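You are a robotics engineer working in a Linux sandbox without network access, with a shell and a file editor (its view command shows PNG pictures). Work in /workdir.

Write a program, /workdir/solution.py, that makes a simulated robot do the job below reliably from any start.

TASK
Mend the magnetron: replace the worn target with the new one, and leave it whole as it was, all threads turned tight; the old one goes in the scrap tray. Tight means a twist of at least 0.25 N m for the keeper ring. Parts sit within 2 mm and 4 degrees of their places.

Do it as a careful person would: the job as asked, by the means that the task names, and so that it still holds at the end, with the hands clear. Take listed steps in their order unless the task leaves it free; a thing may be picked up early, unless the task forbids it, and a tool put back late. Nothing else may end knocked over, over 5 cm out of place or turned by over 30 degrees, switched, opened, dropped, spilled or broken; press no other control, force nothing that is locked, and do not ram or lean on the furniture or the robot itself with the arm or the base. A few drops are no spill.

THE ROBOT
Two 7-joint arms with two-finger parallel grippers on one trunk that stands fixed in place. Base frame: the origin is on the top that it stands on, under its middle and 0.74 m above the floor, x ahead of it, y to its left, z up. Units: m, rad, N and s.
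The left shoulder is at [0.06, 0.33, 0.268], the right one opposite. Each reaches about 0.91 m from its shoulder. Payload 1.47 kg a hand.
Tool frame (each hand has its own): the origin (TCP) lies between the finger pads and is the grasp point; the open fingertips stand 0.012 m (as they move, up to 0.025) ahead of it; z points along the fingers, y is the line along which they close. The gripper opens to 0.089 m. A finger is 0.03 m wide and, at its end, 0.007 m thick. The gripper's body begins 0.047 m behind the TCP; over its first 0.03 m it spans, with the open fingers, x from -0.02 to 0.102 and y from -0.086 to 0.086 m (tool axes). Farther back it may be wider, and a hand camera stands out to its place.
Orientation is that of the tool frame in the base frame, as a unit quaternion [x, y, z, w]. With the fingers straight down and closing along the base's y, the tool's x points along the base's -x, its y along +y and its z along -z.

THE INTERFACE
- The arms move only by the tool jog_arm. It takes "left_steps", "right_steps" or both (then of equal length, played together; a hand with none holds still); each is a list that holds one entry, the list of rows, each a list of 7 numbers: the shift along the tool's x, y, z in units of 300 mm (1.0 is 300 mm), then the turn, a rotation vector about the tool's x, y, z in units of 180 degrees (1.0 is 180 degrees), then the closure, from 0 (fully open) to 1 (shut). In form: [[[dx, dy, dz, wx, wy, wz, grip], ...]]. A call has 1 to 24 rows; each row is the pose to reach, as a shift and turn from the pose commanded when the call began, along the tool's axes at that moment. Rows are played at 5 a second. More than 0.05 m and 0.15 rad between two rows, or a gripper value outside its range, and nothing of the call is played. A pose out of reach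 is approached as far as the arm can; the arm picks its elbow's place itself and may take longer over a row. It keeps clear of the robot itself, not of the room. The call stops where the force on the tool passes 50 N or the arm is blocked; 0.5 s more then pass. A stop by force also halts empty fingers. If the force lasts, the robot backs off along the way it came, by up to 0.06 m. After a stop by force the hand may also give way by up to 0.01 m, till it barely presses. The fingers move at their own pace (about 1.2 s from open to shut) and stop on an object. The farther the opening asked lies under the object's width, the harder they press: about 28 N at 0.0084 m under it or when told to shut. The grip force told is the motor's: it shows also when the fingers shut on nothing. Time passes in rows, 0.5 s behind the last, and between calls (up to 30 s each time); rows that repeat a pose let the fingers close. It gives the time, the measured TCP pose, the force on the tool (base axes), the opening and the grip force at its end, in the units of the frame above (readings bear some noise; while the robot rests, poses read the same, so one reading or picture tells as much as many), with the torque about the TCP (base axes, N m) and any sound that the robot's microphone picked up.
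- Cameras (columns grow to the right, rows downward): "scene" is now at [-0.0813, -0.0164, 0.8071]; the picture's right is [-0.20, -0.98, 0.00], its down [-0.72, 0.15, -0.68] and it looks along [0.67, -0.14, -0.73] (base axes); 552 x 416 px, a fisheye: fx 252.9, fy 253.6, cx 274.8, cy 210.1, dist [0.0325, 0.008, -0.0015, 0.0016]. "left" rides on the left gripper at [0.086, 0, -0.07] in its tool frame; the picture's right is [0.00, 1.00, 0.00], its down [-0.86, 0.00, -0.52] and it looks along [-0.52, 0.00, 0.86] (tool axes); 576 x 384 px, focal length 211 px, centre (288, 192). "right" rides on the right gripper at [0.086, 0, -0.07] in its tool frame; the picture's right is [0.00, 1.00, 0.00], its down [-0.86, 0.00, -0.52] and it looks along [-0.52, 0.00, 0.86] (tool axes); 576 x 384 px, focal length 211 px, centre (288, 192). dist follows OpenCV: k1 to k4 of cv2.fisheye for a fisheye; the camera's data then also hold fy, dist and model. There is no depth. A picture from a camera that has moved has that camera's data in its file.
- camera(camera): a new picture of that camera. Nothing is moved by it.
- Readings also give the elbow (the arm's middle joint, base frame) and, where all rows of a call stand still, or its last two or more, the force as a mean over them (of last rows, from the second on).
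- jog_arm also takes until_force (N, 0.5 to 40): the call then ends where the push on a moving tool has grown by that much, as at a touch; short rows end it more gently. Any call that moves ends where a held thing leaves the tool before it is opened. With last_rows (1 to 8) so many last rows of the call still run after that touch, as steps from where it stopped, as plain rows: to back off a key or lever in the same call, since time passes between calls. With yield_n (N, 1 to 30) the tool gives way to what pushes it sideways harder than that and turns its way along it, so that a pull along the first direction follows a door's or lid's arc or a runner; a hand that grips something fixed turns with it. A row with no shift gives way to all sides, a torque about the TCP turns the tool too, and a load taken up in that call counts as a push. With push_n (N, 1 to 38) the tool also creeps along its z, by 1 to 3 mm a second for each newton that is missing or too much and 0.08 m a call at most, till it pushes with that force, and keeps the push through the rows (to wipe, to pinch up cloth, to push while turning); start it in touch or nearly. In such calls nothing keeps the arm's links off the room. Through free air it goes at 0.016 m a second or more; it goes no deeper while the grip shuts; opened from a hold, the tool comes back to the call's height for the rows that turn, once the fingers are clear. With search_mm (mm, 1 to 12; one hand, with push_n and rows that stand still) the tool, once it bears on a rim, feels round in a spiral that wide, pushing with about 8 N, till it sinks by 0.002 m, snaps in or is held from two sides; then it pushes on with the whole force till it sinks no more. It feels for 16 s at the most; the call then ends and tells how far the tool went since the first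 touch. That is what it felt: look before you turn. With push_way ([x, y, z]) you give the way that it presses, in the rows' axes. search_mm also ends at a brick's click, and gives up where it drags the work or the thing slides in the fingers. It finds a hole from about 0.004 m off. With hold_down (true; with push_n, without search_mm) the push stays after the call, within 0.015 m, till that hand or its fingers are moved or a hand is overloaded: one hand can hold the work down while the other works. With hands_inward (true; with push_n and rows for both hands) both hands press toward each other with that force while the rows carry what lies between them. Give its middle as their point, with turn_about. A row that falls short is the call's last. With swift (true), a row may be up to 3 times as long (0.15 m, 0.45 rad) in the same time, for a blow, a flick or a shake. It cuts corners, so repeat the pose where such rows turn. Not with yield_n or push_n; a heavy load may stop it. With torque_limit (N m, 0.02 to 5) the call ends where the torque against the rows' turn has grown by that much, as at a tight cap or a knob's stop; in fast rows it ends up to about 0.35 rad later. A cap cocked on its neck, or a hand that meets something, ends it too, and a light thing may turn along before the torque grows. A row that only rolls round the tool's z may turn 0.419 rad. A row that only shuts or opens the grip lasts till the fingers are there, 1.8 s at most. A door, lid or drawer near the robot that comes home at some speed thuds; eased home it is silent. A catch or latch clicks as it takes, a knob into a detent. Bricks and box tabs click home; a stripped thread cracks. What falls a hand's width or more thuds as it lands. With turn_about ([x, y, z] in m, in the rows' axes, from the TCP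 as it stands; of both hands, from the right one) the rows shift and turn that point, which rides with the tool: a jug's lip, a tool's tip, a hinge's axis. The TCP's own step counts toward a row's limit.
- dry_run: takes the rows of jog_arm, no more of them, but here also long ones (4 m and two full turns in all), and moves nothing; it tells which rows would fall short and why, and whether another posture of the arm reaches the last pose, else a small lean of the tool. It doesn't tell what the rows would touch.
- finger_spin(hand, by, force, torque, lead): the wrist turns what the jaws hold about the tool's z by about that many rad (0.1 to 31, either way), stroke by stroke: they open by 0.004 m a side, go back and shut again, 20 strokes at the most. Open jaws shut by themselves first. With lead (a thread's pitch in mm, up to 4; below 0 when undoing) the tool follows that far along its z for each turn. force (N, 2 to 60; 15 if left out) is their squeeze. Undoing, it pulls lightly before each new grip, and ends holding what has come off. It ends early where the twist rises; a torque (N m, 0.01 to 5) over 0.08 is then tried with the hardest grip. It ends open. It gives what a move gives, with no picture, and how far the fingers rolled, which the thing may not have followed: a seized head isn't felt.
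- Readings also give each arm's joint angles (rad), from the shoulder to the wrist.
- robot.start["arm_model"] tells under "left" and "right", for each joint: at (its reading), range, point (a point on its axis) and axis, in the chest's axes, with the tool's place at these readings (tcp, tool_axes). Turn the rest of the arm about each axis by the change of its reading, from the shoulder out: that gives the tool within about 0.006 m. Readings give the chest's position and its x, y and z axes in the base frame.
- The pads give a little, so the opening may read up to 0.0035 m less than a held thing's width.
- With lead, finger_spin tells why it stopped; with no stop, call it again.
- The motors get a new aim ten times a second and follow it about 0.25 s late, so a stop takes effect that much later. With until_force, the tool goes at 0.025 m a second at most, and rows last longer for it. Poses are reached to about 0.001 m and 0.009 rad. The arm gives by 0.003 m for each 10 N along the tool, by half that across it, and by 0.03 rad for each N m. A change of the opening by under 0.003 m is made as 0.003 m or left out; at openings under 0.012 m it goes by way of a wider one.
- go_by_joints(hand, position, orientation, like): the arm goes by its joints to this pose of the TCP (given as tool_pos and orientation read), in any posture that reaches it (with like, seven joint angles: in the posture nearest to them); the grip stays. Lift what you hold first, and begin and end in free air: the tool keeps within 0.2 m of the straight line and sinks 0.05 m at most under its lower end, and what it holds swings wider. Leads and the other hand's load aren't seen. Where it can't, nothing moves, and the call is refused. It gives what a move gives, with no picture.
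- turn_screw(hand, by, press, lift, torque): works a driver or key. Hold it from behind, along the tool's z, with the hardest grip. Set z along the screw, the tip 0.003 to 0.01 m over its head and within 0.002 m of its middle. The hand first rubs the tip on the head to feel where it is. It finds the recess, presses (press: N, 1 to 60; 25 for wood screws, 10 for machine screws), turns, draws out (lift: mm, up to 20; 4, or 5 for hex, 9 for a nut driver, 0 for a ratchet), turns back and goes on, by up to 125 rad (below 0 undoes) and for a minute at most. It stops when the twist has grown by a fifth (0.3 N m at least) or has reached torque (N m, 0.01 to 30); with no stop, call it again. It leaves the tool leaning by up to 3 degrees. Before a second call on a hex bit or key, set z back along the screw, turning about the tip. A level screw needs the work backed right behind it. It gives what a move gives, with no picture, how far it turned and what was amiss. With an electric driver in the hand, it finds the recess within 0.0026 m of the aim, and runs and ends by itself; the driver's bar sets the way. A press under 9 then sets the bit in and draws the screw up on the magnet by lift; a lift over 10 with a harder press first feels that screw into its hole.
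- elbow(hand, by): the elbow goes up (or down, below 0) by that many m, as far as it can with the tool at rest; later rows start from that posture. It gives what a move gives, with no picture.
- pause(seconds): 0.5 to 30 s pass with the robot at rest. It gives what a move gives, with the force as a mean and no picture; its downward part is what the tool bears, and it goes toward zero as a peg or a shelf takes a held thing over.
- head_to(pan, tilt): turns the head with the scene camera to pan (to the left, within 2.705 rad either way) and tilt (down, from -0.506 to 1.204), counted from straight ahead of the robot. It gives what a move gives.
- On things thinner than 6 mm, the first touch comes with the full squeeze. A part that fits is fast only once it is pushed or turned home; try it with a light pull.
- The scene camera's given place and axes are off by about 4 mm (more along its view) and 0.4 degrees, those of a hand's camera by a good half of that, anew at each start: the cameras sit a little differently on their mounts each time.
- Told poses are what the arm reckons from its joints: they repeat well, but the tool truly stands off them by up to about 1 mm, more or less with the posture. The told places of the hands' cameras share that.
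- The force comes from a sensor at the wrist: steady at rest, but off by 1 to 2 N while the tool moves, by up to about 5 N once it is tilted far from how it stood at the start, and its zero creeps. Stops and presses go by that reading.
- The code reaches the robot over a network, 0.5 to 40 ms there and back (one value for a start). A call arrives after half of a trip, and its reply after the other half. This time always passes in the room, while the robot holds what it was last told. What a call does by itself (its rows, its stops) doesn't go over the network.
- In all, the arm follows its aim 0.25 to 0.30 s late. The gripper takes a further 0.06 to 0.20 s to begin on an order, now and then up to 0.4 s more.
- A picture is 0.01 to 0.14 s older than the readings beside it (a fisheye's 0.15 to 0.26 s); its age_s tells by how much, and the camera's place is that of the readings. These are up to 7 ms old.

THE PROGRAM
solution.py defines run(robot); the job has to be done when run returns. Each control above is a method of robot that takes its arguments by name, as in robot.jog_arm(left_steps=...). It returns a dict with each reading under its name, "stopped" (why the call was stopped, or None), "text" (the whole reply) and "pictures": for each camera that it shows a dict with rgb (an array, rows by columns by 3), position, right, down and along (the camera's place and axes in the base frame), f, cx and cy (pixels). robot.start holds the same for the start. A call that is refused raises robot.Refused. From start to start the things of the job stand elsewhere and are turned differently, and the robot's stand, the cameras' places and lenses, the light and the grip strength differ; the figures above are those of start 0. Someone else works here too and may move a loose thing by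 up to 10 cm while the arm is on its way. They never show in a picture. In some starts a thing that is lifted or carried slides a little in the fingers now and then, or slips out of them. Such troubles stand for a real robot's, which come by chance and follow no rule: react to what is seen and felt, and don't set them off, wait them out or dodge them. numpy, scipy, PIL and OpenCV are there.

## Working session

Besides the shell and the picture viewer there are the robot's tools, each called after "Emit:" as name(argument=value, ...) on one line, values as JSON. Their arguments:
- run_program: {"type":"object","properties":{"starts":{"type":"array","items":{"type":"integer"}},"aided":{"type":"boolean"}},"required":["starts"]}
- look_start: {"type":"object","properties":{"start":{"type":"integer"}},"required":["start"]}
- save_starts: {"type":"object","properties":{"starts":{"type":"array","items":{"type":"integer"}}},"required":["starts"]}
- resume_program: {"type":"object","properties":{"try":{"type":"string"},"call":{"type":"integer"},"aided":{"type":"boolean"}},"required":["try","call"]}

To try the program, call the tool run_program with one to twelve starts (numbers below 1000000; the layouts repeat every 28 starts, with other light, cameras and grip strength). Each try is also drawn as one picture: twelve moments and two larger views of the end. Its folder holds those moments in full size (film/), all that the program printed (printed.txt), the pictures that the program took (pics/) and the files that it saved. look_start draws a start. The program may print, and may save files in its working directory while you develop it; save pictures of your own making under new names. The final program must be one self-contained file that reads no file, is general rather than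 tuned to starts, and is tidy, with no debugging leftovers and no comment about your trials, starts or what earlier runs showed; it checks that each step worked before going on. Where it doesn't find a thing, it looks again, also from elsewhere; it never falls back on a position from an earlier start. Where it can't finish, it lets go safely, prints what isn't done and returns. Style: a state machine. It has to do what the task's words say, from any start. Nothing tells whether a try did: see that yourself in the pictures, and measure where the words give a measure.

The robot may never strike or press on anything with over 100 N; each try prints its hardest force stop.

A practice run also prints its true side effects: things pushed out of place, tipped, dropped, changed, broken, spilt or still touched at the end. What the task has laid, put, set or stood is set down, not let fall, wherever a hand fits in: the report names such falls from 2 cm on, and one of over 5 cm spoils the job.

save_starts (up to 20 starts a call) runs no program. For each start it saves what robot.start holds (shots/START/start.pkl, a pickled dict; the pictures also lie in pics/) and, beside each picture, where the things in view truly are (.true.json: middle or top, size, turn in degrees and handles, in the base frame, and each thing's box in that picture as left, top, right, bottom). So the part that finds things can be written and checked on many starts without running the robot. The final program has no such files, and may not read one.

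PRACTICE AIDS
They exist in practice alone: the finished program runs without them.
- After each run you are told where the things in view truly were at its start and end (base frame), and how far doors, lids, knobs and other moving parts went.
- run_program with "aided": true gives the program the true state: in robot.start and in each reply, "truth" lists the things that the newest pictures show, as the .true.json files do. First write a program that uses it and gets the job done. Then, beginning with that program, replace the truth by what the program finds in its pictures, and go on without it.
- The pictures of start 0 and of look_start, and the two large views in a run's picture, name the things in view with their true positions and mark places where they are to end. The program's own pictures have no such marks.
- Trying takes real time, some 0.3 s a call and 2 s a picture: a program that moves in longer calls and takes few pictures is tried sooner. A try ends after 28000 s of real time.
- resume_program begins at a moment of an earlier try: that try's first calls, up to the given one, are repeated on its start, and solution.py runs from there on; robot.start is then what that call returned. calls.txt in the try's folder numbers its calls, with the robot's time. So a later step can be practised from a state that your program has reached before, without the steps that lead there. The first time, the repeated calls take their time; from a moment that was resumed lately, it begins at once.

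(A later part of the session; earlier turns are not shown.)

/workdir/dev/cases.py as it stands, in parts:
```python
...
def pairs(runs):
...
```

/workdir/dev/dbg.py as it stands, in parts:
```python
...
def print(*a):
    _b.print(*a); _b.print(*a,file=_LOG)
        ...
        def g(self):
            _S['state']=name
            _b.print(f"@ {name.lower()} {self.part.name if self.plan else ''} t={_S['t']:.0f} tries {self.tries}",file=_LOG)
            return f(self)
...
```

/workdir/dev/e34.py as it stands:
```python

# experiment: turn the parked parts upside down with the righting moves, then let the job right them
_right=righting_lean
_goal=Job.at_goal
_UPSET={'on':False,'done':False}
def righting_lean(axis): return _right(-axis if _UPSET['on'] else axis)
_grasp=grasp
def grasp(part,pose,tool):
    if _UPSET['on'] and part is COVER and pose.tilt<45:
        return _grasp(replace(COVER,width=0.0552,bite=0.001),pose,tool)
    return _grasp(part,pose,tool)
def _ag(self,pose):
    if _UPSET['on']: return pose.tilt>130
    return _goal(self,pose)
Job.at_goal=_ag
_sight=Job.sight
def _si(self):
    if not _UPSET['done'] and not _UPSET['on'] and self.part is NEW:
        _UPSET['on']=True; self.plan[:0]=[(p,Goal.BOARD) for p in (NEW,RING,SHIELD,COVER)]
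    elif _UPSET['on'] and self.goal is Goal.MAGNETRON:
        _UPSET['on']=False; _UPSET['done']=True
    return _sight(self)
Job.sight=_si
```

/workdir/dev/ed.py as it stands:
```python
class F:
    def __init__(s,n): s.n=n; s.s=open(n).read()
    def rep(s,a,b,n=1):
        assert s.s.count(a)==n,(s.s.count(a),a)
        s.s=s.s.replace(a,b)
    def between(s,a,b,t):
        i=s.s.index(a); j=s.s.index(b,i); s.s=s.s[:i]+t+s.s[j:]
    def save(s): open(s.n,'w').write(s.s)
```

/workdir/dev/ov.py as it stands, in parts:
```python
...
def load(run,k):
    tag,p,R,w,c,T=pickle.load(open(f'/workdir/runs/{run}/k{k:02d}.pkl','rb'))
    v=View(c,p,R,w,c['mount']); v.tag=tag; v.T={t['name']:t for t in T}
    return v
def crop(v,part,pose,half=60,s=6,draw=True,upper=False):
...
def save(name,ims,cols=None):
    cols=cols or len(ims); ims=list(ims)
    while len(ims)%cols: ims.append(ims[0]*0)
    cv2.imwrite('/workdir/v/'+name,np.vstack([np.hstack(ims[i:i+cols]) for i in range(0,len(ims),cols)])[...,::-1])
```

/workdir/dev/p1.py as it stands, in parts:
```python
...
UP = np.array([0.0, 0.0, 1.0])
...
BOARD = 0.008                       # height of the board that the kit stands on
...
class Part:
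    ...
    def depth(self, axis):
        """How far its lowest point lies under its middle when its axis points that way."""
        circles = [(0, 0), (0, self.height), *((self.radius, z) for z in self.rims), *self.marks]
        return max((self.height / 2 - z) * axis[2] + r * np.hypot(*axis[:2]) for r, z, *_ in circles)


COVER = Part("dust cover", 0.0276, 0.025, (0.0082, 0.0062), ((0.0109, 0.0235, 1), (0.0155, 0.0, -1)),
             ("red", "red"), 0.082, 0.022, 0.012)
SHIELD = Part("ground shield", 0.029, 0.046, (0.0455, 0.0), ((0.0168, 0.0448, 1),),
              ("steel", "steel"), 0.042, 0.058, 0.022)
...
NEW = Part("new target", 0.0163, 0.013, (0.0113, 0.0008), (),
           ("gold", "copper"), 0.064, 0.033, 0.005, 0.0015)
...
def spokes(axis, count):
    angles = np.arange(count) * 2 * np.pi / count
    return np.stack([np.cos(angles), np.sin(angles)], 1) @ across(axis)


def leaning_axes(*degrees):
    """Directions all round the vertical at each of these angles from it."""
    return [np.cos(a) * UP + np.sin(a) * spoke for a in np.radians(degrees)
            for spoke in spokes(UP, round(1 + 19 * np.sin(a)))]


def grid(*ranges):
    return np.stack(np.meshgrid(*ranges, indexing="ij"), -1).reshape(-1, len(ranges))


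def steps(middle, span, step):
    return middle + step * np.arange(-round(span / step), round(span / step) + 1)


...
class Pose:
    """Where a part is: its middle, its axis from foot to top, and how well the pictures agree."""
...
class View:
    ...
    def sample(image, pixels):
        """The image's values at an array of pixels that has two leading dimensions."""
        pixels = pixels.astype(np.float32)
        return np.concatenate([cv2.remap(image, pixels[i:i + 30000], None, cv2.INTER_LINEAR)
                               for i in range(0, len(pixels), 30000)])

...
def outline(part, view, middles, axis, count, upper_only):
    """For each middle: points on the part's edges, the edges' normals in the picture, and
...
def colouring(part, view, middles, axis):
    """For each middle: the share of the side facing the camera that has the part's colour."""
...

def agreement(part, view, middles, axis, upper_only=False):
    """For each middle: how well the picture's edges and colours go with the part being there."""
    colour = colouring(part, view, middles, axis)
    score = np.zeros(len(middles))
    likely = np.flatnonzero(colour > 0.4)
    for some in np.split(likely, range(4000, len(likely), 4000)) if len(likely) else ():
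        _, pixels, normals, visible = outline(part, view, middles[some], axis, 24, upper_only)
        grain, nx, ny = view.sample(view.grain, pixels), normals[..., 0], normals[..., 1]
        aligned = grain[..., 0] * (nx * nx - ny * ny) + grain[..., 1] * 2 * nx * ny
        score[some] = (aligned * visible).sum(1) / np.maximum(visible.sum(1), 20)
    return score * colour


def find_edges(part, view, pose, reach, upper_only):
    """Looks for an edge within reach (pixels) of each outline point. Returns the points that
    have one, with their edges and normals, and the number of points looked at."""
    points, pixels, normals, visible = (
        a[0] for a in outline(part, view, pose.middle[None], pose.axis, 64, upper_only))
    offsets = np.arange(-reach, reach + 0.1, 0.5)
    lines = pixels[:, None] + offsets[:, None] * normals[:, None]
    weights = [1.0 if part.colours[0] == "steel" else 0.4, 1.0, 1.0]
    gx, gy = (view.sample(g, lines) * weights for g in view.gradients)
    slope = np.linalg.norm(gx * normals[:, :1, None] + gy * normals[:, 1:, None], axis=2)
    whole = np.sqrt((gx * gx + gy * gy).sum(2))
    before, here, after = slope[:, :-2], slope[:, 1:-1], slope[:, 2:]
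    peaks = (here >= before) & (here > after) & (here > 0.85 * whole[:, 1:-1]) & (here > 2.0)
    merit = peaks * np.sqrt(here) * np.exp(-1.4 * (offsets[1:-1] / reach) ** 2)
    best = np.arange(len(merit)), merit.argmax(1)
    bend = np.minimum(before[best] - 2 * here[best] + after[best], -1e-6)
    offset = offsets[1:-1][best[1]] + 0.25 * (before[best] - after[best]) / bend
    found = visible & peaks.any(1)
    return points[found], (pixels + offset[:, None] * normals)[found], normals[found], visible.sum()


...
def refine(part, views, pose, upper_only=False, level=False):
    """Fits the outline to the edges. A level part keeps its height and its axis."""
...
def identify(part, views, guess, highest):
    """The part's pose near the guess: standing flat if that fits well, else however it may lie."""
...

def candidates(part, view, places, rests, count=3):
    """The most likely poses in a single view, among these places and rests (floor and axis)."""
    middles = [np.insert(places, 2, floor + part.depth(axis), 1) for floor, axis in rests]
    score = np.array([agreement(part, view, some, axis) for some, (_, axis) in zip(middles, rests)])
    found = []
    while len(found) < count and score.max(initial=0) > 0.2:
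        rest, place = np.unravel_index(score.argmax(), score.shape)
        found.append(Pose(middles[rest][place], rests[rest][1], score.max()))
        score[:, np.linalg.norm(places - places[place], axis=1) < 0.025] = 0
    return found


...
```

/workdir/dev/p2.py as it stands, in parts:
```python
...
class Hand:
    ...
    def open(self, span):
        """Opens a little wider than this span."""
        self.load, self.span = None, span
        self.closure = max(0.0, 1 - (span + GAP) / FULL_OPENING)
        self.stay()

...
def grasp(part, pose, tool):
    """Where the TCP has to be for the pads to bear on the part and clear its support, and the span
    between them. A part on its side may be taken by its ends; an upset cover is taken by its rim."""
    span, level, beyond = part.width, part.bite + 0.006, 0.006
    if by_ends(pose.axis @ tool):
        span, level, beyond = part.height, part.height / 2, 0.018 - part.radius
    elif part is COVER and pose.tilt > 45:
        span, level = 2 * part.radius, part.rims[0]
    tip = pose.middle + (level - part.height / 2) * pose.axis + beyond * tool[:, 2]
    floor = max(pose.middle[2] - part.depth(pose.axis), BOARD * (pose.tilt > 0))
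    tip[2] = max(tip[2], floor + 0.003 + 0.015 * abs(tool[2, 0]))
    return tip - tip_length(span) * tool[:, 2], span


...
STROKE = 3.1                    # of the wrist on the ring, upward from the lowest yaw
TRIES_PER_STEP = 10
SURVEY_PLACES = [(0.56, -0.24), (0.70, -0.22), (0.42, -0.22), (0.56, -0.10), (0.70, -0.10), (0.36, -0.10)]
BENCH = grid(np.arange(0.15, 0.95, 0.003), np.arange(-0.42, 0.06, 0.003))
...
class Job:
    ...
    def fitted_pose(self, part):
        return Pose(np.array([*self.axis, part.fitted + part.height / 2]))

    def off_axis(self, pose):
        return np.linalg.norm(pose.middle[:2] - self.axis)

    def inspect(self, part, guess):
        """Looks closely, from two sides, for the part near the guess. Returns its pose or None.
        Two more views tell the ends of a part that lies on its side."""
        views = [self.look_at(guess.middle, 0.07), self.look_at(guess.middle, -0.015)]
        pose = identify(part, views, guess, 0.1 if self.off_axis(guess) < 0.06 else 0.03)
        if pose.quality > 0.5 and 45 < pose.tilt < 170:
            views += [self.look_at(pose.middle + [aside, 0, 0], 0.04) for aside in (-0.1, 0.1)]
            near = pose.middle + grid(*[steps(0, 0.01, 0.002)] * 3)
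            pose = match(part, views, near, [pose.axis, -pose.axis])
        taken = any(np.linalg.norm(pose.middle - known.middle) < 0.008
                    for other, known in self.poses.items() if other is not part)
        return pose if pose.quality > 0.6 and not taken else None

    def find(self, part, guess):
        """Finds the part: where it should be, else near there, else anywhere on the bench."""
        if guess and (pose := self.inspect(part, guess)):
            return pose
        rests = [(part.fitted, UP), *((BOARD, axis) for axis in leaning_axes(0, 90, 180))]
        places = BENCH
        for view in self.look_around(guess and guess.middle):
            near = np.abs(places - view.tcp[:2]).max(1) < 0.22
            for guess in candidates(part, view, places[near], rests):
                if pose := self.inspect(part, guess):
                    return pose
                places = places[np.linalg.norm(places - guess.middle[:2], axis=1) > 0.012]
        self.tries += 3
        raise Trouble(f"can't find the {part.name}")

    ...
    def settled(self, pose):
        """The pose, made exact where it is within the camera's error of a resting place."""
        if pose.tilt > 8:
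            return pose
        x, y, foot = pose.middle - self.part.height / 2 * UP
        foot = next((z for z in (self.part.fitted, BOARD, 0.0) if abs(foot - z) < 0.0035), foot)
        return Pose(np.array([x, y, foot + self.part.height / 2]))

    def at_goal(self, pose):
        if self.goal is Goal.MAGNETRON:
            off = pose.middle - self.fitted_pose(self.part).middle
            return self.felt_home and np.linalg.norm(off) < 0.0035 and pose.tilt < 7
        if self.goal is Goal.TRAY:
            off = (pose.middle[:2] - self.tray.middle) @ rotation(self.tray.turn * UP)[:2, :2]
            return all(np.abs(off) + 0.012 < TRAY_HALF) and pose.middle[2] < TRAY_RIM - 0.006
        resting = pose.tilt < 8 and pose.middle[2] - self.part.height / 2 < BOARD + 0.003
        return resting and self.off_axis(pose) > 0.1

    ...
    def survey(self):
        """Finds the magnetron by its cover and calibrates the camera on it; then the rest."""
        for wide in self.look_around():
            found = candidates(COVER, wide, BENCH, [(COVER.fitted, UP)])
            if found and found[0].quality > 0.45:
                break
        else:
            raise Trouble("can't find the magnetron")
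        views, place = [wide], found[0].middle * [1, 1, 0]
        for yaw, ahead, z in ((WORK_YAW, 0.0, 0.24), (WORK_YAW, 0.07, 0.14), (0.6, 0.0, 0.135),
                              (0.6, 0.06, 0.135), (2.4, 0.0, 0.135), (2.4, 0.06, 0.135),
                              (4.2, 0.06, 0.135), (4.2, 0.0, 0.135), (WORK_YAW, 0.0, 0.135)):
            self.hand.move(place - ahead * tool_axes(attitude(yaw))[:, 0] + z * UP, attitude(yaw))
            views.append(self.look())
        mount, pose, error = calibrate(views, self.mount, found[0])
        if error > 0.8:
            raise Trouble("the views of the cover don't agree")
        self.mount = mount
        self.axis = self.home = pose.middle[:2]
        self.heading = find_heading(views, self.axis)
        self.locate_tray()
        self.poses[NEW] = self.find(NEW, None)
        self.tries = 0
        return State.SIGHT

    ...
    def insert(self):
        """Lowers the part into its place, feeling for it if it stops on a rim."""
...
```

View /workdir/v/a.png

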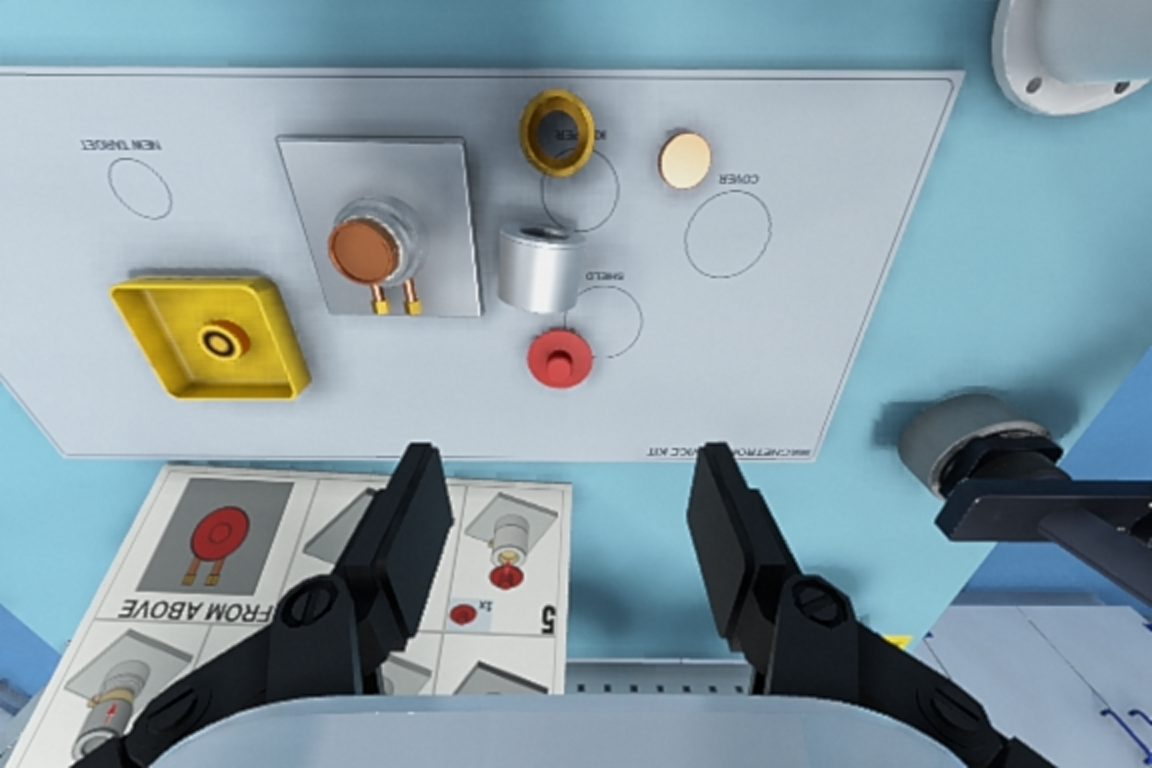

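```bash
cd /workdir/dev && cat > t27.py <<'E'
from ov import *
import time
for run,k in [('031_start11',54),('027_start12',54)]:
    v=load(run,k); T=v.T['ground shield']; c=np.array(T['centre'])
    rests=[(SHIELD.fitted,UP),*((BOARD,a) for a in leaning_axes(0,90,180))]
    near=np.abs(BENCH-v.tcp[:2]).max(1)<0.22
    t=time.time()
    for p in candidates(SHIELD,v,BENCH[near],rests,12):
        r=refine(SHIELD,[v],p)
        print(np.round(p.middle,3),np.round(p.axis,2),'%.2f'%p.quality,'| refined %.2f'%r.quality,np.round(r.middle,3),'d %.0f'%(np.linalg.norm(p.middle-c)*1e3))
    print(time.time()-t)
    for p in candidates(SHIELD,v,grid(steps(c[0],0.006,0.001),steps(c[1],0.006,0.001)),[(BOARD,a) for a in spokes(UP,72)],1): print('fine',p, refine(SHIELD,[v],p))
E
python3 t27.py
```

```text
[ 0.474 -0.228  0.037] [-0. -1.  0.] 0.52 | refined 0.56 [ 0.471 -0.228  0.04 ] d 93
[ 0.522 -0.228  0.037] [-0. -1.  0.] 0.50 | refined 0.75 [ 0.536 -0.227  0.016] d 136
[ 0.384 -0.255  0.065] [0. 0. 1.] 0.47 | refined 0.44 [ 0.383 -0.264  0.079] d 86
[ 0.192 -0.315  0.037] [-1.  0.  0.] 0.47 | refined 0.41 [ 0.19  -0.316  0.033] d 248
[ 0.219 -0.315  0.037] [-1.  0.  0.] 0.44 | refined 0.40 [ 0.217 -0.315  0.042] d 226
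[ 0.585 -0.315  0.037] [1. 0. 0.] 0.43 | refined 0.37 [ 0.589 -0.314  0.046] d 234
[ 0.555 -0.315  0.037] [1. 0. 0.] 0.42 | refined 0.38 [ 0.56  -0.314  0.045] d 211
[ 0.246 -0.315  0.037] [-1.  0.  0.] 0.41 | refined 0.34 [ 0.243 -0.315  0.045] d 206
[ 0.528 -0.306  0.037] [0. 1. 0.] 0.41 | refined 0.59 [ 0.525 -0.305  0.042] d 185
[0.504 0.048 0.065] [0. 0. 1.] 0.40 | refined 0.33 [0.503 0.041 0.069] d 249
[ 0.288 -0.306  0.037] [0. 1. 0.] 0.40 | refined 0.00 [ 0.316 -0.296  0.141] d 170
[ 0.315 -0.306  0.037] [0. 1. 0.] 0.38 | refined 0.00 [ 0.337 -0.294  0.163] d 155
9.412856101989746
fine Pose(middle=array([ 0.403, -0.17 ,  0.037]), axis=array([-0.9962,  0.0872,  0.    ]), quality=np.float64(0.3693295459501604)) Pose(middle=array([ 0.4062, -0.1674,  0.0239]), axis=array([-0.9782,  0.2077, -0.0053]), quality=np.float64(0.5434782608695652))
[0.426 0.021 0.037] [-1.  0.  0.] 0.53 | refined 0.71 [0.429 0.022 0.035] d 17
[0.288 0.048 0.037] [-0.31  0.95  0.  ] 0.50 | refined 0.65 [0.289 0.045 0.043] d 138
[ 0.468 -0.168  0.037] [-1.  0.  0.] 0.44 | refined 0.83 [ 0.468 -0.169  0.041] d 210
[ 0.366 -0.219  0.031] [ 0.  0. -1.] 0.43 | refined 0.47 [ 0.366 -0.22   0.006] d 264
[0.198 0.042 0.037] [-1.  0.  0.] 0.41 | refined 0.50 [0.2   0.041 0.037] d 228
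[ 0.522 -0.273  0.037] [0. 1. 0.] 0.41 | refined 0.56 [ 0.504 -0.268  0.091] d 325
[ 0.465 -0.222  0.037] [-1.  0.  0.] 0.40 | refined 0.59 [ 0.468 -0.221  0.03 ] d 263
[ 0.477 -0.273  0.037] [0. 1. 0.] 0.40 | refined 0.61 [ 0.469 -0.268  0.096] d 315
[ 0.357 -0.132  0.031] [ 0.  0. -1.] 0.37 | refined 0.70 [ 0.357 -0.131  0.021] d 184
[0.381 0.045 0.037] [1. 0. 0.] 0.33 | refined 0.73 [0.381 0.043 0.038] d 46
[ 0.636 -0.306  0.037] [-0.31  0.95  0.  ] 0.30 | refined 0.00 [ 0.621 -0.299  0.053] d 403
[ 0.306 -0.186  0.031] [ 0.  0. -1.] 0.30 | refined 0.01 [ 0.287 -0.177 -0.014] d 254
8.657429218292236
fine Pose(middle=array([0.427, 0.035, 0.037]), axis=array([-1.,  0.,  0.]), quality=np.float64(0.5361085983063607)) Pose(middle=array([0.4253, 0.0343, 0.0388]), axis=array([-0.9989, -0.0243,  0.0389]), quality=np.float64(0.7925531914893617))
```

```bash
cd /workdir/dev && cat > t28.py <<'E'
from ov import *
ims=[]
for k in (52,53,54):
    v=load('031_start11',k); T=v.T['ground shield']; c=np.array(T['centre']); print(T)
    best=max(((agreement(SHIELD,v,c[None],a)[0],i) for i,a in enumerate(spokes(UP,72))))
    a=np.array([0.14,-0.99,0]); print(best,agreement(SHIELD,v,c[None],a),colouring(SHIELD,v,c[None],a))
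    ims.append(crop(v,SHIELD,Pose(c,a),50,5))
for k in (56,57,58,59,60,61):
    v=load('031_start4',k); T=v.T['ground shield']; c=np.array(T['centre'])
    ims.append(crop(v,SHIELD,Pose(c,np.array([0,1.,0]) if k<60 else -UP),50,5))
save('a.png',ims,3)
E
python3 t28.py
```

```text
{'name': 'ground shield', 'centre': [0.397, -0.175, 0.037], 'size': [0.058, 0.058, 0.046], 'yaw': 172.0, 'tilt': 90, 'foot_top_z': [-0.004, 0.078]}
(np.float64(0.606652038566299), 52) [0.1619] [1.]
{'name': 'ground shield', 'centre': [0.397, -0.175, 0.037], 'size': [0.058, 0.058, 0.046], 'yaw': 172.0, 'tilt': 90, 'foot_top_z': [-0.004, 0.078]}
(np.float64(0.4000981787310831), 52) [0.1492] [1.]
{'name': 'ground shield', 'centre': [0.397, -0.175, 0.037], 'size': [0.058, 0.058, 0.046], 'yaw': 172.0, 'tilt': 90, 'foot_top_z': [-0.004, 0.078]}
(np.float64(0.35415623449676803), 52) [0.1273] [1.]
```

View /workdir/v/a.png

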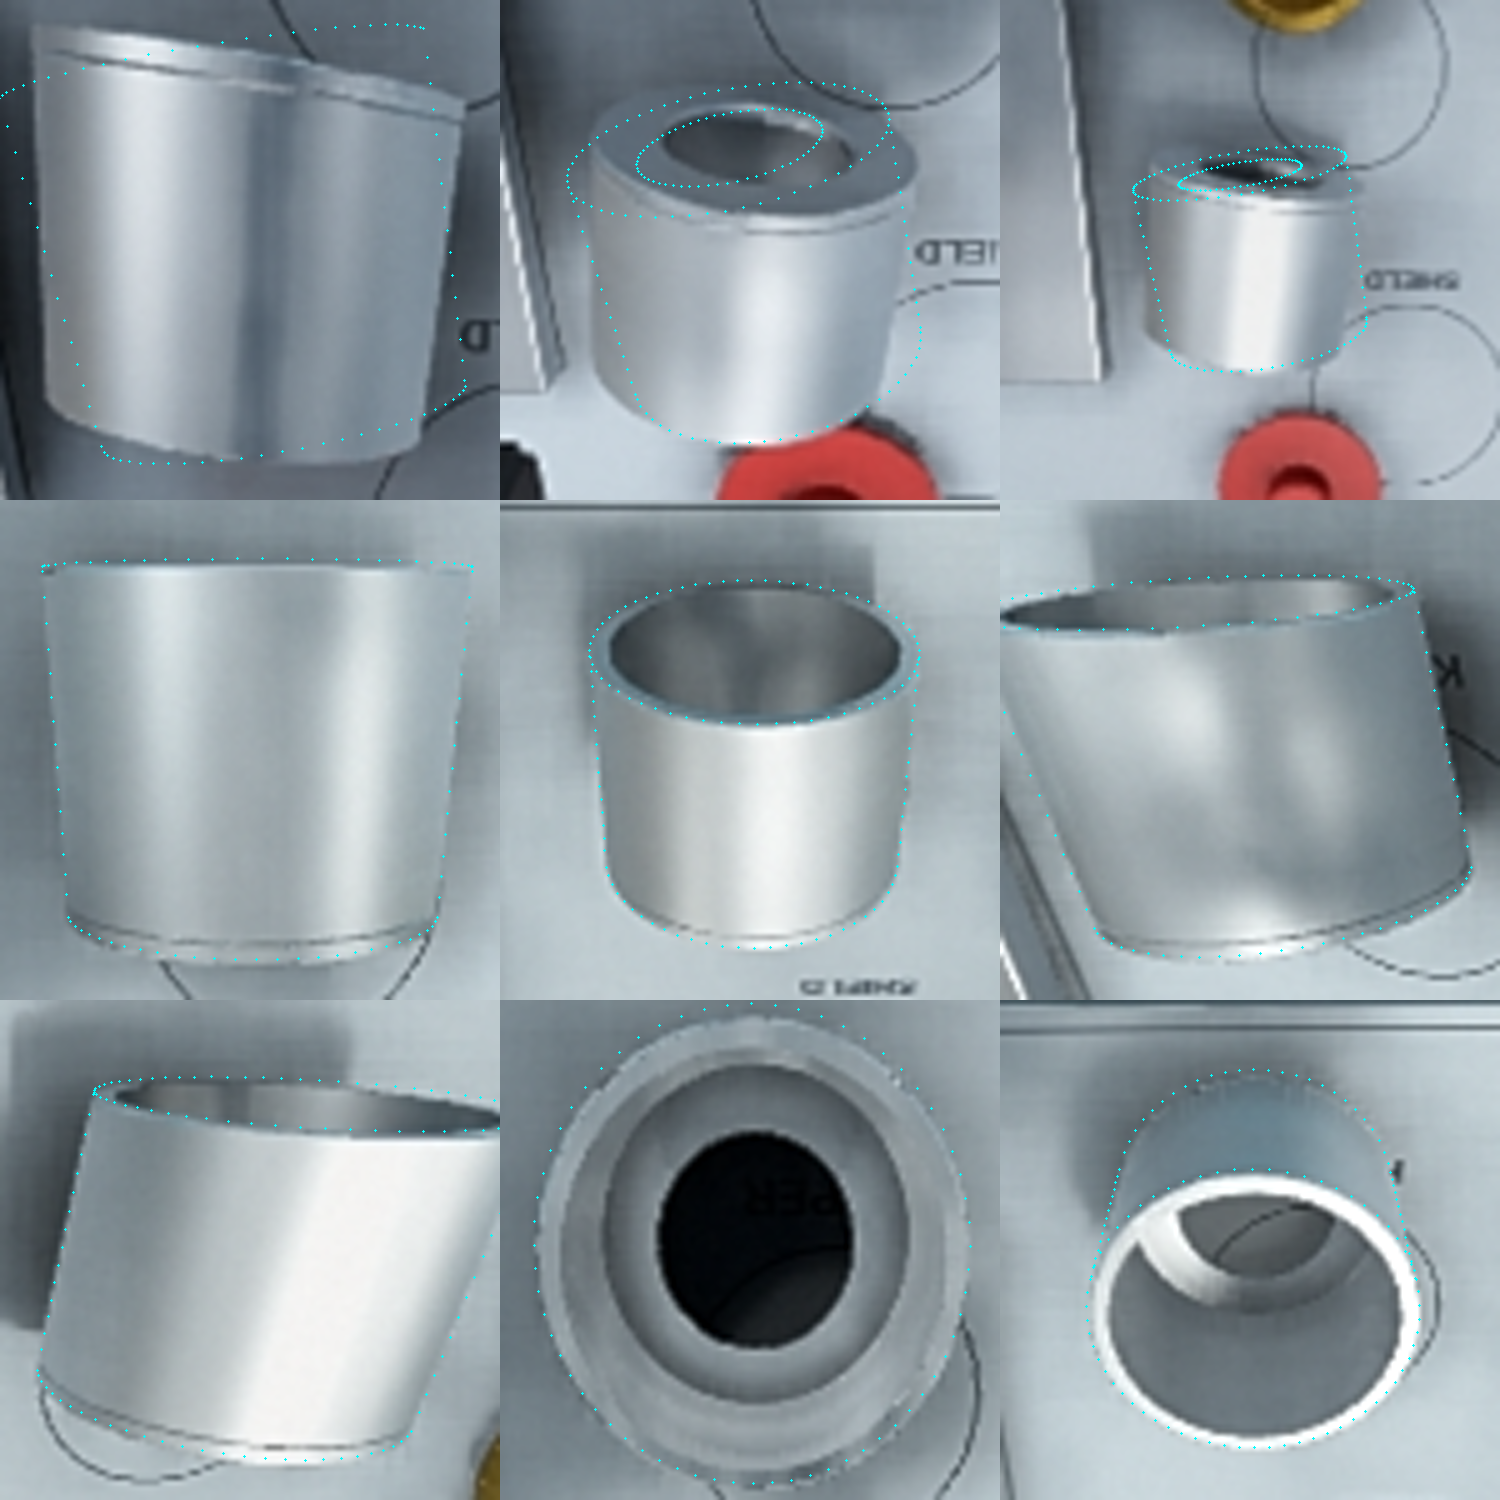

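```bash
cd /workdir/dev && cat > t29.py <<'E'
from ov import *
import glob
out=[]
for run in ('031_start11','027_start12'):
    ks=[]
    for f in sorted(glob.glob(f'/workdir/runs/{run}/k*.pkl')):
        k=int(f.split('/k')[-1][:-4]); tag,p,R,w,c,T=pickle.load(open(f,'rb'))
        if np.linalg.norm(p-[0.56,-0.24,0.26])<0.01: ks.append(k); print(run,k,tag,p,w,c['rgb'].mean((0,1)))
    a,b=load(run,ks[0]),load(run,ks[-1])
    A,B=(cv2.GaussianBlur(v.rgb.astype(np.float32),(0,0),1) for v in (a,b))
    d=np.abs(np.log((A+10)/(B+10))-np.median(np.log((A+10)/(B+10)),(0,1))).max(2)
    out+=[b.rgb,np.dstack([np.clip(d*800,0,255).astype(np.uint8)]*3)]
save('a.png',out,2)
E
python3 t29.py
```

```text
031_start11 1 SURVEY dust cover [ 0.5604 -0.2405  0.2599] 0.0888 [141.8796 169.5186 181.5754]
031_start11 11 SURVEY dust cover [ 0.5594 -0.2402  0.2602] 0.0888 [139.9733 168.2223 180.9308]
031_start11 13 SURVEY dust cover [ 0.5605 -0.2406  0.2594] 0.0888 [141.1205 169.5041 182.2244]
031_start11 135 LOCATE ground shield [ 0.5603 -0.2399  0.2599] 0.0711 [130.8196 157.2294 168.2064]
031_start11 190 LOCATE ground shield [ 0.5603 -0.2404  0.2599] 0.0711 [135.9678 163.3009 174.6617]
031_start11 84 LOCATE ground shield [ 0.5596 -0.2398  0.259 ] 0.0711 [140.2078 168.1998 179.7681]
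027_start12 1 SURVEY dust cover [ 0.5598 -0.2395  0.2598] 0.089 [138.499  165.6105 179.468 ]
027_start12 11 SURVEY dust cover [ 0.5593 -0.2408  0.2603] 0.089 [148.9259 179.4042 195.2892]
027_start12 13 SURVEY dust cover [ 0.56   -0.2401  0.2598] 0.089 [139.2282 167.8227 182.855 ]
027_start12 135 LOCATE ground shield [ 0.5605 -0.2395  0.2616] 0.071 [156.2622 188.0926 203.7945]
027_start12 188 LOCATE ground shield [ 0.5606 -0.239   0.2599] 0.071 [148.5118 178.6075 193.6352]
027_start12 82 LOCATE ground shield [ 0.5592 -0.2395  0.2594] 0.071 [154.4034 185.5841 201.0492]
```

View /workdir/v/a.png

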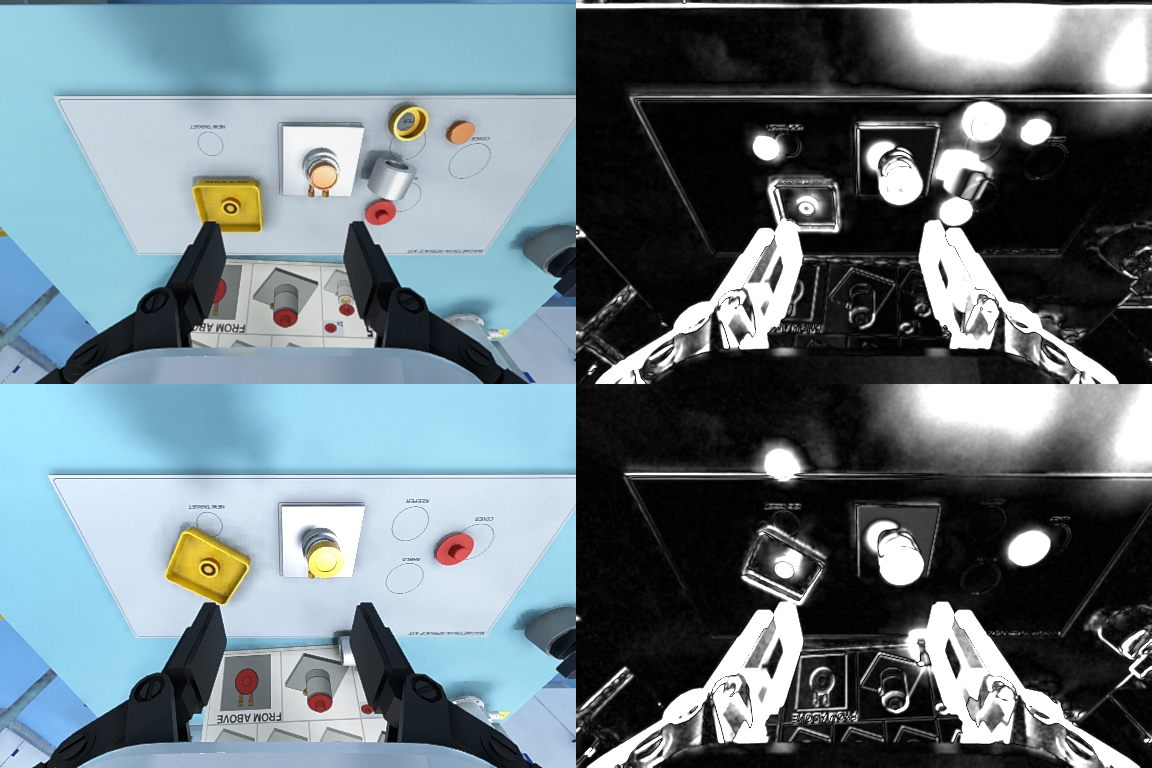

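```bash
cd /workdir/dev && python3 - <<'E'
from ed import F
f=F('p1.py')
f.rep('((0.0168, 0.0448, 1),),','((0.0168, 0.0448, 1), (0.0258, 0.0, -1)),')
f.save()
E
cat > t30.py <<'E'
from ov import *
import glob,time
def scores(part,view,middles,axis):
    colour=colouring(part,view,middles,axis)
    _,pixels,normals,visible=outline(part,view,middles,axis,24,False)
    grain,nx,ny=view.sample(view.grain,pixels),normals[...,0],normals[...,1]
    c2,s2=nx*nx-ny*ny,2*nx*ny
    al=(grain[...,0]*c2+grain[...,1]*s2)*visible
    n=visible.sum(1); S=al.sum(1)
    a=S/np.maximum(n,20); b=S/(n+30)
    # the part of the support that all lies one way
    one=np.hypot((al*c2).sum(1),(al*s2).sum(1))
    d=(S-one)/(n+30); e=(S-0.5*one)/(n+30)
    return np.array([a,b,d,e])*colour*(colour>0.4)
for run,ks in [('031_start11',[54,63,70,77,84,91]),('027_start12',[54,61,68,75,82]),('027_start27',[28]),('031_start4',[38,51,66,85]),('027_start19',[])]:
  for k in ks:
    v=load(run,k)
    if v.tcp[2]<0.2 or 'ground shield' not in v.T: continue
    T=v.T['ground shield']; c=np.array(T['centre'])
    if np.abs(c[:2]-v.tcp[:2]).max()>0.2: continue
    P=BENCH[np.abs(BENCH-v.tcp[:2]).max(1)<0.22]
    rests=leaning_axes(0,90,180)
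    S=np.array([np.concatenate([scores(SHIELD,v,np.insert(P[i:i+4000],2,BOARD+SHIELD.depth(a),1),a) for i in range(0,len(P),4000)],1) for a in rests]).max(0)
    d=np.linalg.norm(P-c[:2],axis=1); m=np.array(v.T['magnetron']['centre'][:2]) if 'magnetron' in v.T else np.array([0.51,-0.19])
    free=(np.abs(P-m).max(1)>0.075)
    o=[]
    for s in S:
        t=s[d<0.012].max(); r=[]
        for msk in (d>0.025,(d>0.025)&free):
            s2=s*msk; n=0; top=s2.max()
            while s2.max()>t and n<30: n+=1; s2[np.linalg.norm(P-P[s2.argmax()],axis=1)<0.025]=0
            r.append(n)
        o.append('%.2f/%.2f rank %d,%d'%(t,top,*r))
    print(run,k,T['tilt'],' | '.join(o),flush=True)
E
python3 t30.py
```

```text
031_start11 54 90 0.33/0.47 rank 17,15 | 0.24/0.29 rank 13,11 | 0.23/0.27 rank 2,2 | 0.24/0.28 rank 5,3
031_start11 63 90 0.35/0.51 rank 5,4 | 0.26/0.38 rank 5,4 | 0.21/0.28 rank 3,2 | 0.23/0.33 rank 3,2
031_start11 70 90 0.36/0.36 rank 0,0 | 0.27/0.26 rank 0,0 | 0.22/0.21 rank 0,0 | 0.24/0.24 rank 0,0
031_start11 77 90 0.34/0.47 rank 9,7 | 0.25/0.33 rank 4,2 | 0.19/0.20 rank 2,1 | 0.22/0.21 rank 2,0
031_start11 84 90 0.36/0.41 rank 4,3 | 0.27/0.31 rank 3,2 | 0.25/0.20 rank 1,0 | 0.26/0.23 rank 1,0
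027_start12 54 91 0.52/0.43 rank 0,0 | 0.33/0.32 rank 1,0 | 0.27/0.29 rank 1,1 | 0.28/0.31 rank 1,1
027_start12 61 91 0.35/0.48 rank 5,3 | 0.27/0.36 rank 3,2 | 0.22/0.26 rank 2,2 | 0.24/0.30 rank 2,2
027_start12 75 91 0.36/0.43 rank 5,3 | 0.23/0.30 rank 4,3 | 0.19/0.21 rank 2,1 | 0.21/0.23 rank 2,1
027_start27 28 0 0.50/0.47 rank 1,0 | 0.37/0.35 rank 1,0 | 0.36/0.25 rank 0,0 | 0.36/0.28 rank 0,0
031_start4 51 0 0.54/0.42 rank 0,0 | 0.41/0.32 rank 0,0 | 0.35/0.26 rank 0,0 | 0.37/0.28 rank 0,0
031_start4 66 180 0.00/0.51 rank 30,30 | 0.00/0.36 rank 30,30 | 0.00/0.27 rank 30,30 | 0.00/0.30 rank 30,30
031_start4 85 180 0.00/0.52 rank 30,30 | 0.00/0.37 rank 30,30 | 0.00/0.24 rank 30,30 | 0.00/0.26 rank 30,30
```

```bash
cd /workdir/dev && python3 - <<'E'
from ed import F
f=F('p1.py')
f.rep('round(1 + 19 * np.sin(a))','round(1 + 20 * np.sin(a))')
f.between('def agreement','def find_edges','''def agreement(part, view, middles, axis, upper_only=False):
    """For each middle: how well the picture's edges and colours go with the part being there.
    Edges that all run one way, like the board's, count for nothing."""
    colour = colouring(part, view, middles, axis)
    score = np.zeros(len(middles))
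    likely = np.flatnonzero(colour > 0.4)
    for some in np.split(likely, range(4000, len(likely), 4000)) if len(likely) else ():
        _, pixels, normals, visible = outline(part, view, middles[some], axis, 24, upper_only)
        grain, doubled = view.sample(view.grain, pixels) @ [1, 1j], (normals @ [1, 1j]) ** 2
        aligned = (grain * doubled.conj()).real * visible
        score[some] = (aligned.sum(1) - np.abs((aligned * doubled).sum(1))) / (visible.sum(1) + 30)
    return score * colour


''')
f.rep('rests, count=3)','rests, count=4)')
f.rep('score.max(initial=0) > 0.2','score.max(initial=0) > 0.12')
f.save()
f=F('p2.py')
f.rep('''    floor = max(pose.middle[2] - part.depth(pose.axis), BOARD * (pose.tilt > 0))
''','''    propped = 8 < pose.tilt % 90 < 82
    floor = max(pose.middle[2] - part.depth(pose.axis), BOARD * propped)
''')
f.rep('''        if pose.tilt > 8:
            return pose
''','''        if 8 < pose.tilt < 172:
            return pose
''')
f.rep('''        return Pose(np.array([x, y, foot + self.part.height / 2]))
''','''        return Pose(np.array([x, y, foot + self.part.height / 2]), np.sign(pose.axis[2]) * UP)
''')
f.rep('''        return pose if pose.quality > 0.6 and not taken else None
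''','''        sunk = self.off_axis(pose) < 0.025 and pose.middle[2] < self.fitted_pose(part).middle[2] - 0.008
        return pose if pose.quality > 0.57 and not taken and not sunk else None
''')
f.rep('TRIES_PER_STEP = 10','TRIES_PER_STEP = 14')
f.rep('self.tries += 3','self.tries += 5')
f.save()
E
cat > t31.py <<'E'
from cases import *
from collections import defaultdict
import time
rng=np.random.default_rng(0); O=defaultdict(list)
for r,k,part,vs,T in pairs(['024','027']):
    c=np.array(T['centre']); g=Pose(c+[*rng.uniform(-0.008,0.008,2),0])
    if T['tilt']>10: g.middle[2]=BOARD+part.height/2
    p=identify(part,vs,g,0.1 if np.linalg.norm(c[:2]-T.get('m',[0.535,-0.19]))<0.06 else 0.03)
    e=(p.middle-c)*1e3; O[part.name,c[2]>0.055].append([*e,abs(p.tilt-T['tilt']),p.quality])
    if np.linalg.norm(e)>3.2 or abs(p.tilt-T['tilt'])>5 or p.quality<0.62: print('BAD',r,k,part.name,np.round(e,1),round(p.tilt),T['tilt'],'%.2f'%p.quality)
for key in sorted(O):
    a=np.array(O[key]); print(key,len(a),np.round(a.mean(0),2),np.round(a.std(0),2),'minq %.2f'%a[:,4].min())
# survey scores
for f in sorted(glob.glob('/workdir/runs/027_*')):
    v=load(f.split('/')[-1],1); rests=[(NEW.fitted,UP),*((BOARD,a) for a in leaning_axes(0,90,180))]
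    c=np.array(v.T['new target']['centre']) if 'new target' in v.T else np.zeros(3); t=time.time()
    print(f[-7:],['%.2f'%p.quality for p in candidates(COVER,v,BENCH,[(COVER.fitted,UP)])],['%.2f/%.0f'%(p.quality,np.linalg.norm(p.middle-c)*1e3) for p in candidates(NEW,v,BENCH[np.abs(BENCH-v.tcp[:2]).max(1)<0.22],rests)],'%.1f'%(time.time()-t))
E
python3 t31.py
```

```text
BAD 024_start26 15 new target [ 0.2  0.8 -3.7] 2 0 0.89
BAD 024_start26 37 new target [ 0.7  0.7 -5.1] 12 0 0.89
BAD 027_start14 42 new target [0.4 1.  1. ] 7 0 0.69
('dust cover', np.False_) 26 [ 0.02  0.31 -0.47  0.54  0.85] [0.39 0.42 0.29 0.38 0.05] minq 0.75
('dust cover', np.True_) 26 [ 0.01 -0.04 -0.41  0.37  0.85] [0.42 0.44 0.21 0.12 0.04] minq 0.77
('ground shield', np.False_) 29 [-0.03  0.29 -0.55  0.81  0.8 ] [0.44 0.46 0.42 0.47 0.06] minq 0.67
('ground shield', np.True_) 26 [ 0.    0.25 -0.83  0.9   0.84] [0.41 0.58 0.34 0.65 0.07] minq 0.65
('keeper ring', np.False_) 40 [-0.26  0.63 -0.71  0.71  0.92] [0.42 0.4  0.47 0.41 0.05] minq 0.81
('keeper ring', np.True_) 32 [ 0.03  0.2  -0.21  1.22  0.81] [0.46 0.48 0.36 0.83 0.07] minq 0.65
('new target', np.False_) 39 [-0.17  0.43 -1.67  1.89  0.93] [0.47 0.49 0.93 1.89 0.05] minq 0.83
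('new target', np.True_) 22 [ 0.16 -0.1  -0.41  1.99  0.71] [0.29 0.68 0.78 1.53 0.04] minq 0.64
('worn target', np.False_) 14 [-0.16  0.22 -0.95  1.26  0.97] [0.53 0.64 0.64 0.65 0.02] minq 0.93
('worn target', np.True_) 14 [-0.07  0.34 -0.78  0.48  0.93] [0.43 0.48 0.4  0.23 0.01] minq 0.90
_start0 ['0.32'] ['0.40/7', '0.16/164', '0.16/164', '0.14/107'] 1.4
start10 ['0.31'] ['0.42/3', '0.16/156', '0.15/122', '0.15/74'] 1.3
start12 ['0.33'] ['0.26/5', '0.16/109', '0.15/131', '0.14/100'] 1.3
start14 ['0.34'] ['0.35/5', '0.17/153', '0.15/150', '0.15/189'] 1.4
start17 ['0.31'] ['0.35/5', '0.14/194', '0.14/197', '0.14/289'] 1.2
start19 ['0.31'] ['0.41/3', '0.16/181', '0.13/72', '0.12/179'] 1.2
start27 ['0.32'] ['0.39/4', '0.13/111'] 1.5
_start3 ['0.33'] ['0.38/4', '0.15/165', '0.15/180', '0.13/163'] 1.3
_start5 ['0.32'] ['0.38/2', '0.14/174', '0.14/158', '0.13/136'] 1.3
_start7 ['0.32'] ['0.45/3', '0.15/129', '0.14/74', '0.14/61'] 1.3
```

```bash
cd /workdir/dev && python3 - <<'E'
from ed import F
f=F('p2.py')
f.rep('found[0].quality > 0.45','found[0].quality > 0.22')
f.rep('np.linalg.norm(off) < 0.0035 and pose.tilt < 7','np.linalg.norm(off) < 0.0035 and pose.tilt < 10')
f.save()
f=F('e34.py')
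f.rep('''    if _UPSET['on']: return pose.tilt>130
''','''    global LEANS
    LEANS=np.radians(np.arange(-30,76,5) if _UPSET['on'] and self.part is COVER else np.arange(-25,61,5))
    if _UPSET['on']: return pose.tilt>(130 if self.axis[0]>0.535 else 170)
''')
f.save()
E
cd .. && cat dev/p1.py dev/p2.py dev/dbg.py dev/e34.py > solution.py
```

```text
(no output)
```

Emit:
run_program(starts=[11,2,6,13], aided=true)

```text
start 11: the program ran to its end; ended at 768 s after 545 calls; force stops 0; side effects: none; picture: runs/032_start11/film.png
truly, at the start (base frame, m): new target middle [0.713, -0.217, 0.015], turned 150.0 degrees; ground shield middle [0.51, -0.19, 0.065], turned 0.0 degrees; dust cover middle [0.51, -0.19, 0.095], turned 0.0 degrees; scrap top [0.66, -0.11, 0.012], turned 0.0 degrees; magnetron leaflet middle [0.591, 0.147, 0.133], turned -3.0 degrees; grey kit board middle [0.51, -0.13, 0.004], turned 0.0 degrees; magnetron middle [0.51, -0.19, 0.038], turned 0.0 degrees; scrap tray middle [0.66, -0.11, 0.022], turned 0.0 degrees
truly, at the end (base frame, m): new target middle [0.299, -0.24, 0.015], turned -112.0 degrees; ground shield middle [0.374, -0.171, 0.031], turned 157.0 degrees; dust cover middle [0.271, -0.131, 0.024], turned 56.0 degrees; keeper ring middle [0.383, -0.257, 0.018], turned 145.0 degrees; worn target middle [0.661, -0.109, 0.019], turned -1.0 degrees; scrap top [0.66, -0.11, 0.012], turned 0.0 degrees; scrap tray middle [0.66, -0.11, 0.022], turned 0.0 degrees; magnetron middle [0.508, -0.19, 0.038], turned -1.0 degrees; grey kit board middle [0.51, -0.13, 0.004], turned 0.0 degrees; magnetron leaflet middle [0.591, 0.147, 0.133], turned -3.0 degrees
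PARK: the ground shield has left the fingers
PARK: the dust cover has left the fingers
LOCATE: can't find the dust cover
LOCATE: can't find the dust cover
Not done: the dust cover is still to be put on the board.
Not done: the new target is still to be put on the magnetron.
Not done: the keeper ring is still to be put on the magnetron.
Not done: the ground shield is still to be put on the magnetron.
Not done: the dust cover is still to be put on the magnetron.

start 2: the program ran to its end; ended at 1792 s after 1324 calls; force stops 0; side effects: none; picture: runs/032_start2/film.png
truly, at the start (base frame, m): new target middle [0.708, -0.282, 0.015], turned -167.0 degrees; ground shield middle [0.51, -0.19, 0.065], turned 0.0 degrees; dust cover middle [0.51, -0.19, 0.095], turned 0.0 degrees; scrap top [0.708, -0.141, 0.012], turned -55.0 degrees; magnetron leaflet middle [0.458, 0.159, 0.133], turned 5.0 degrees; grey kit board middle [0.51, -0.13, 0.004], turned 0.0 degrees; magnetron middle [0.51, -0.19, 0.038], turned 0.0 degrees; scrap tray middle [0.708, -0.141, 0.022], turned -55.0 degrees
truly, at the end (base frame, m): new target middle [0.509, -0.191, 0.07], turned -105.0 degrees; ground shield middle [0.509, -0.19, 0.065], turned -169.0 degrees; dust cover middle [0.508, -0.191, 0.095], turned 86.0 degrees; worn target middle [0.708, -0.139, 0.019], turned 0.0 degrees; scrap top [0.708, -0.141, 0.012], turned -55.0 degrees; magnetron middle [0.509, -0.191, 0.038], turned -1.0 degrees; grey kit board middle [0.51, -0.13, 0.004], turned 0.0 degrees; scrap tray middle [0.708, -0.141, 0.022], turned -55.0 degrees; magnetron leaflet middle [0.458, 0.159, 0.133], turned 5.0 degrees
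The target is replaced and the magnetron is whole again.

start 6: the program ran to its end; ended at 917 s after 646 calls; force stops 0; side effects: none; picture: runs/032_start6/film.png
truly, at the start (base frame, m): new target middle [0.633, -0.271, 0.015], turned -149.0 degrees; ground shield middle [0.51, -0.19, 0.065], turned 0.0 degrees; dust cover middle [0.51, -0.19, 0.095], turned 0.0 degrees; scrap top [0.665, -0.161, 0.012], turned 19.0 degrees; magnetron leaflet middle [0.583, 0.15, 0.133], turned 1.0 degrees; grey kit board middle [0.51, -0.13, 0.004], turned 0.0 degrees; magnetron middle [0.51, -0.19, 0.038], turned 0.0 degrees; scrap tray middle [0.665, -0.161, 0.022], turned 19.0 degrees
truly, at the end (base frame, m): new target middle [0.3, -0.239, 0.015], turned 159.0 degrees; ground shield middle [0.376, -0.172, 0.031], turned -177.0 degrees; dust cover middle [0.425, -0.14, 0.024], turned -81.0 degrees; keeper ring middle [0.384, -0.252, 0.018], turned 133.0 degrees; worn target middle [0.665, -0.159, 0.019], turned 0.0 degrees; scrap top [0.665, -0.161, 0.012], turned 19.0 degrees; magnetron middle [0.508, -0.191, 0.038], turned 0.0 degrees; grey kit board middle [0.51, -0.13, 0.004], turned 0.0 degrees; magnetron leaflet middle [0.583, 0.15, 0.133], turned 1.0 degrees; scrap tray middle [0.665, -0.161, 0.022], turned 19.0 degrees
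PARK: the new target has left the fingers
PARK: the dust cover has left the fingers
GRIP: the fingers met something above the dust cover
LOCATE: can't find the dust cover
GRIP: the fingers met something above the dust cover
GRIP: the fingers met something above the dust cover
Not done: the dust cover is still to be put on the board.
Not done: the new target is still to be put on the magnetron.
Not done: the keeper ring is still to be put on the magnetron.
Not done: the ground shield is still to be put on the magnetron.
Not done: the dust cover is still to be put on the magnetron.

start 13: the program ran to its end; ended at 1893 s after 1416 calls; force stops 0; side effects: none; picture: runs/032_start13/film.png
truly, at the start (base frame, m): new target middle [0.682, -0.286, 0.015], turned 106.0 degrees; ground shield middle [0.51, -0.19, 0.065], turned 0.0 degrees; dust cover middle [0.51, -0.19, 0.095], turned 0.0 degrees; scrap top [0.66, -0.11, 0.012], turned 0.0 degrees; magnetron leaflet middle [0.545, 0.145, 0.133], turned 0.0 degrees; magnetron middle [0.51, -0.19, 0.038], turned 0.0 degrees; grey kit board middle [0.51, -0.13, 0.004], turned 0.0 degrees; scrap tray middle [0.66, -0.11, 0.022], turned 0.0 degrees
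truly, at the end (base frame, m): new target middle [0.508, -0.192, 0.07], turned 145.0 degrees; ground shield middle [0.508, -0.191, 0.065], turned -144.0 degrees; dust cover middle [0.507, -0.19, 0.095], turned 102.0 degrees; worn target middle [0.661, -0.103, 0.019], turned -79.0 degrees; scrap top [0.66, -0.11, 0.012], turned 0.0 degrees; magnetron middle [0.508, -0.191, 0.038], turned -2.0 degrees; grey kit board middle [0.51, -0.13, 0.004], turned 0.0 degrees; scrap tray middle [0.66, -0.11, 0.022], turned 0.0 degrees; magnetron leaflet middle [0.545, 0.145, 0.133], turned 0.0 degrees
PARK: the ground shield has left the fingers
GRIP: the fingers closed to 0.000 m, not on the ground shield
DISCARD: the worn target has left the fingers
DISCARD: the worn target has left the fingers
PARK: the dust cover has left the fingers
The target is replaced and the magnetron is whole again.
```

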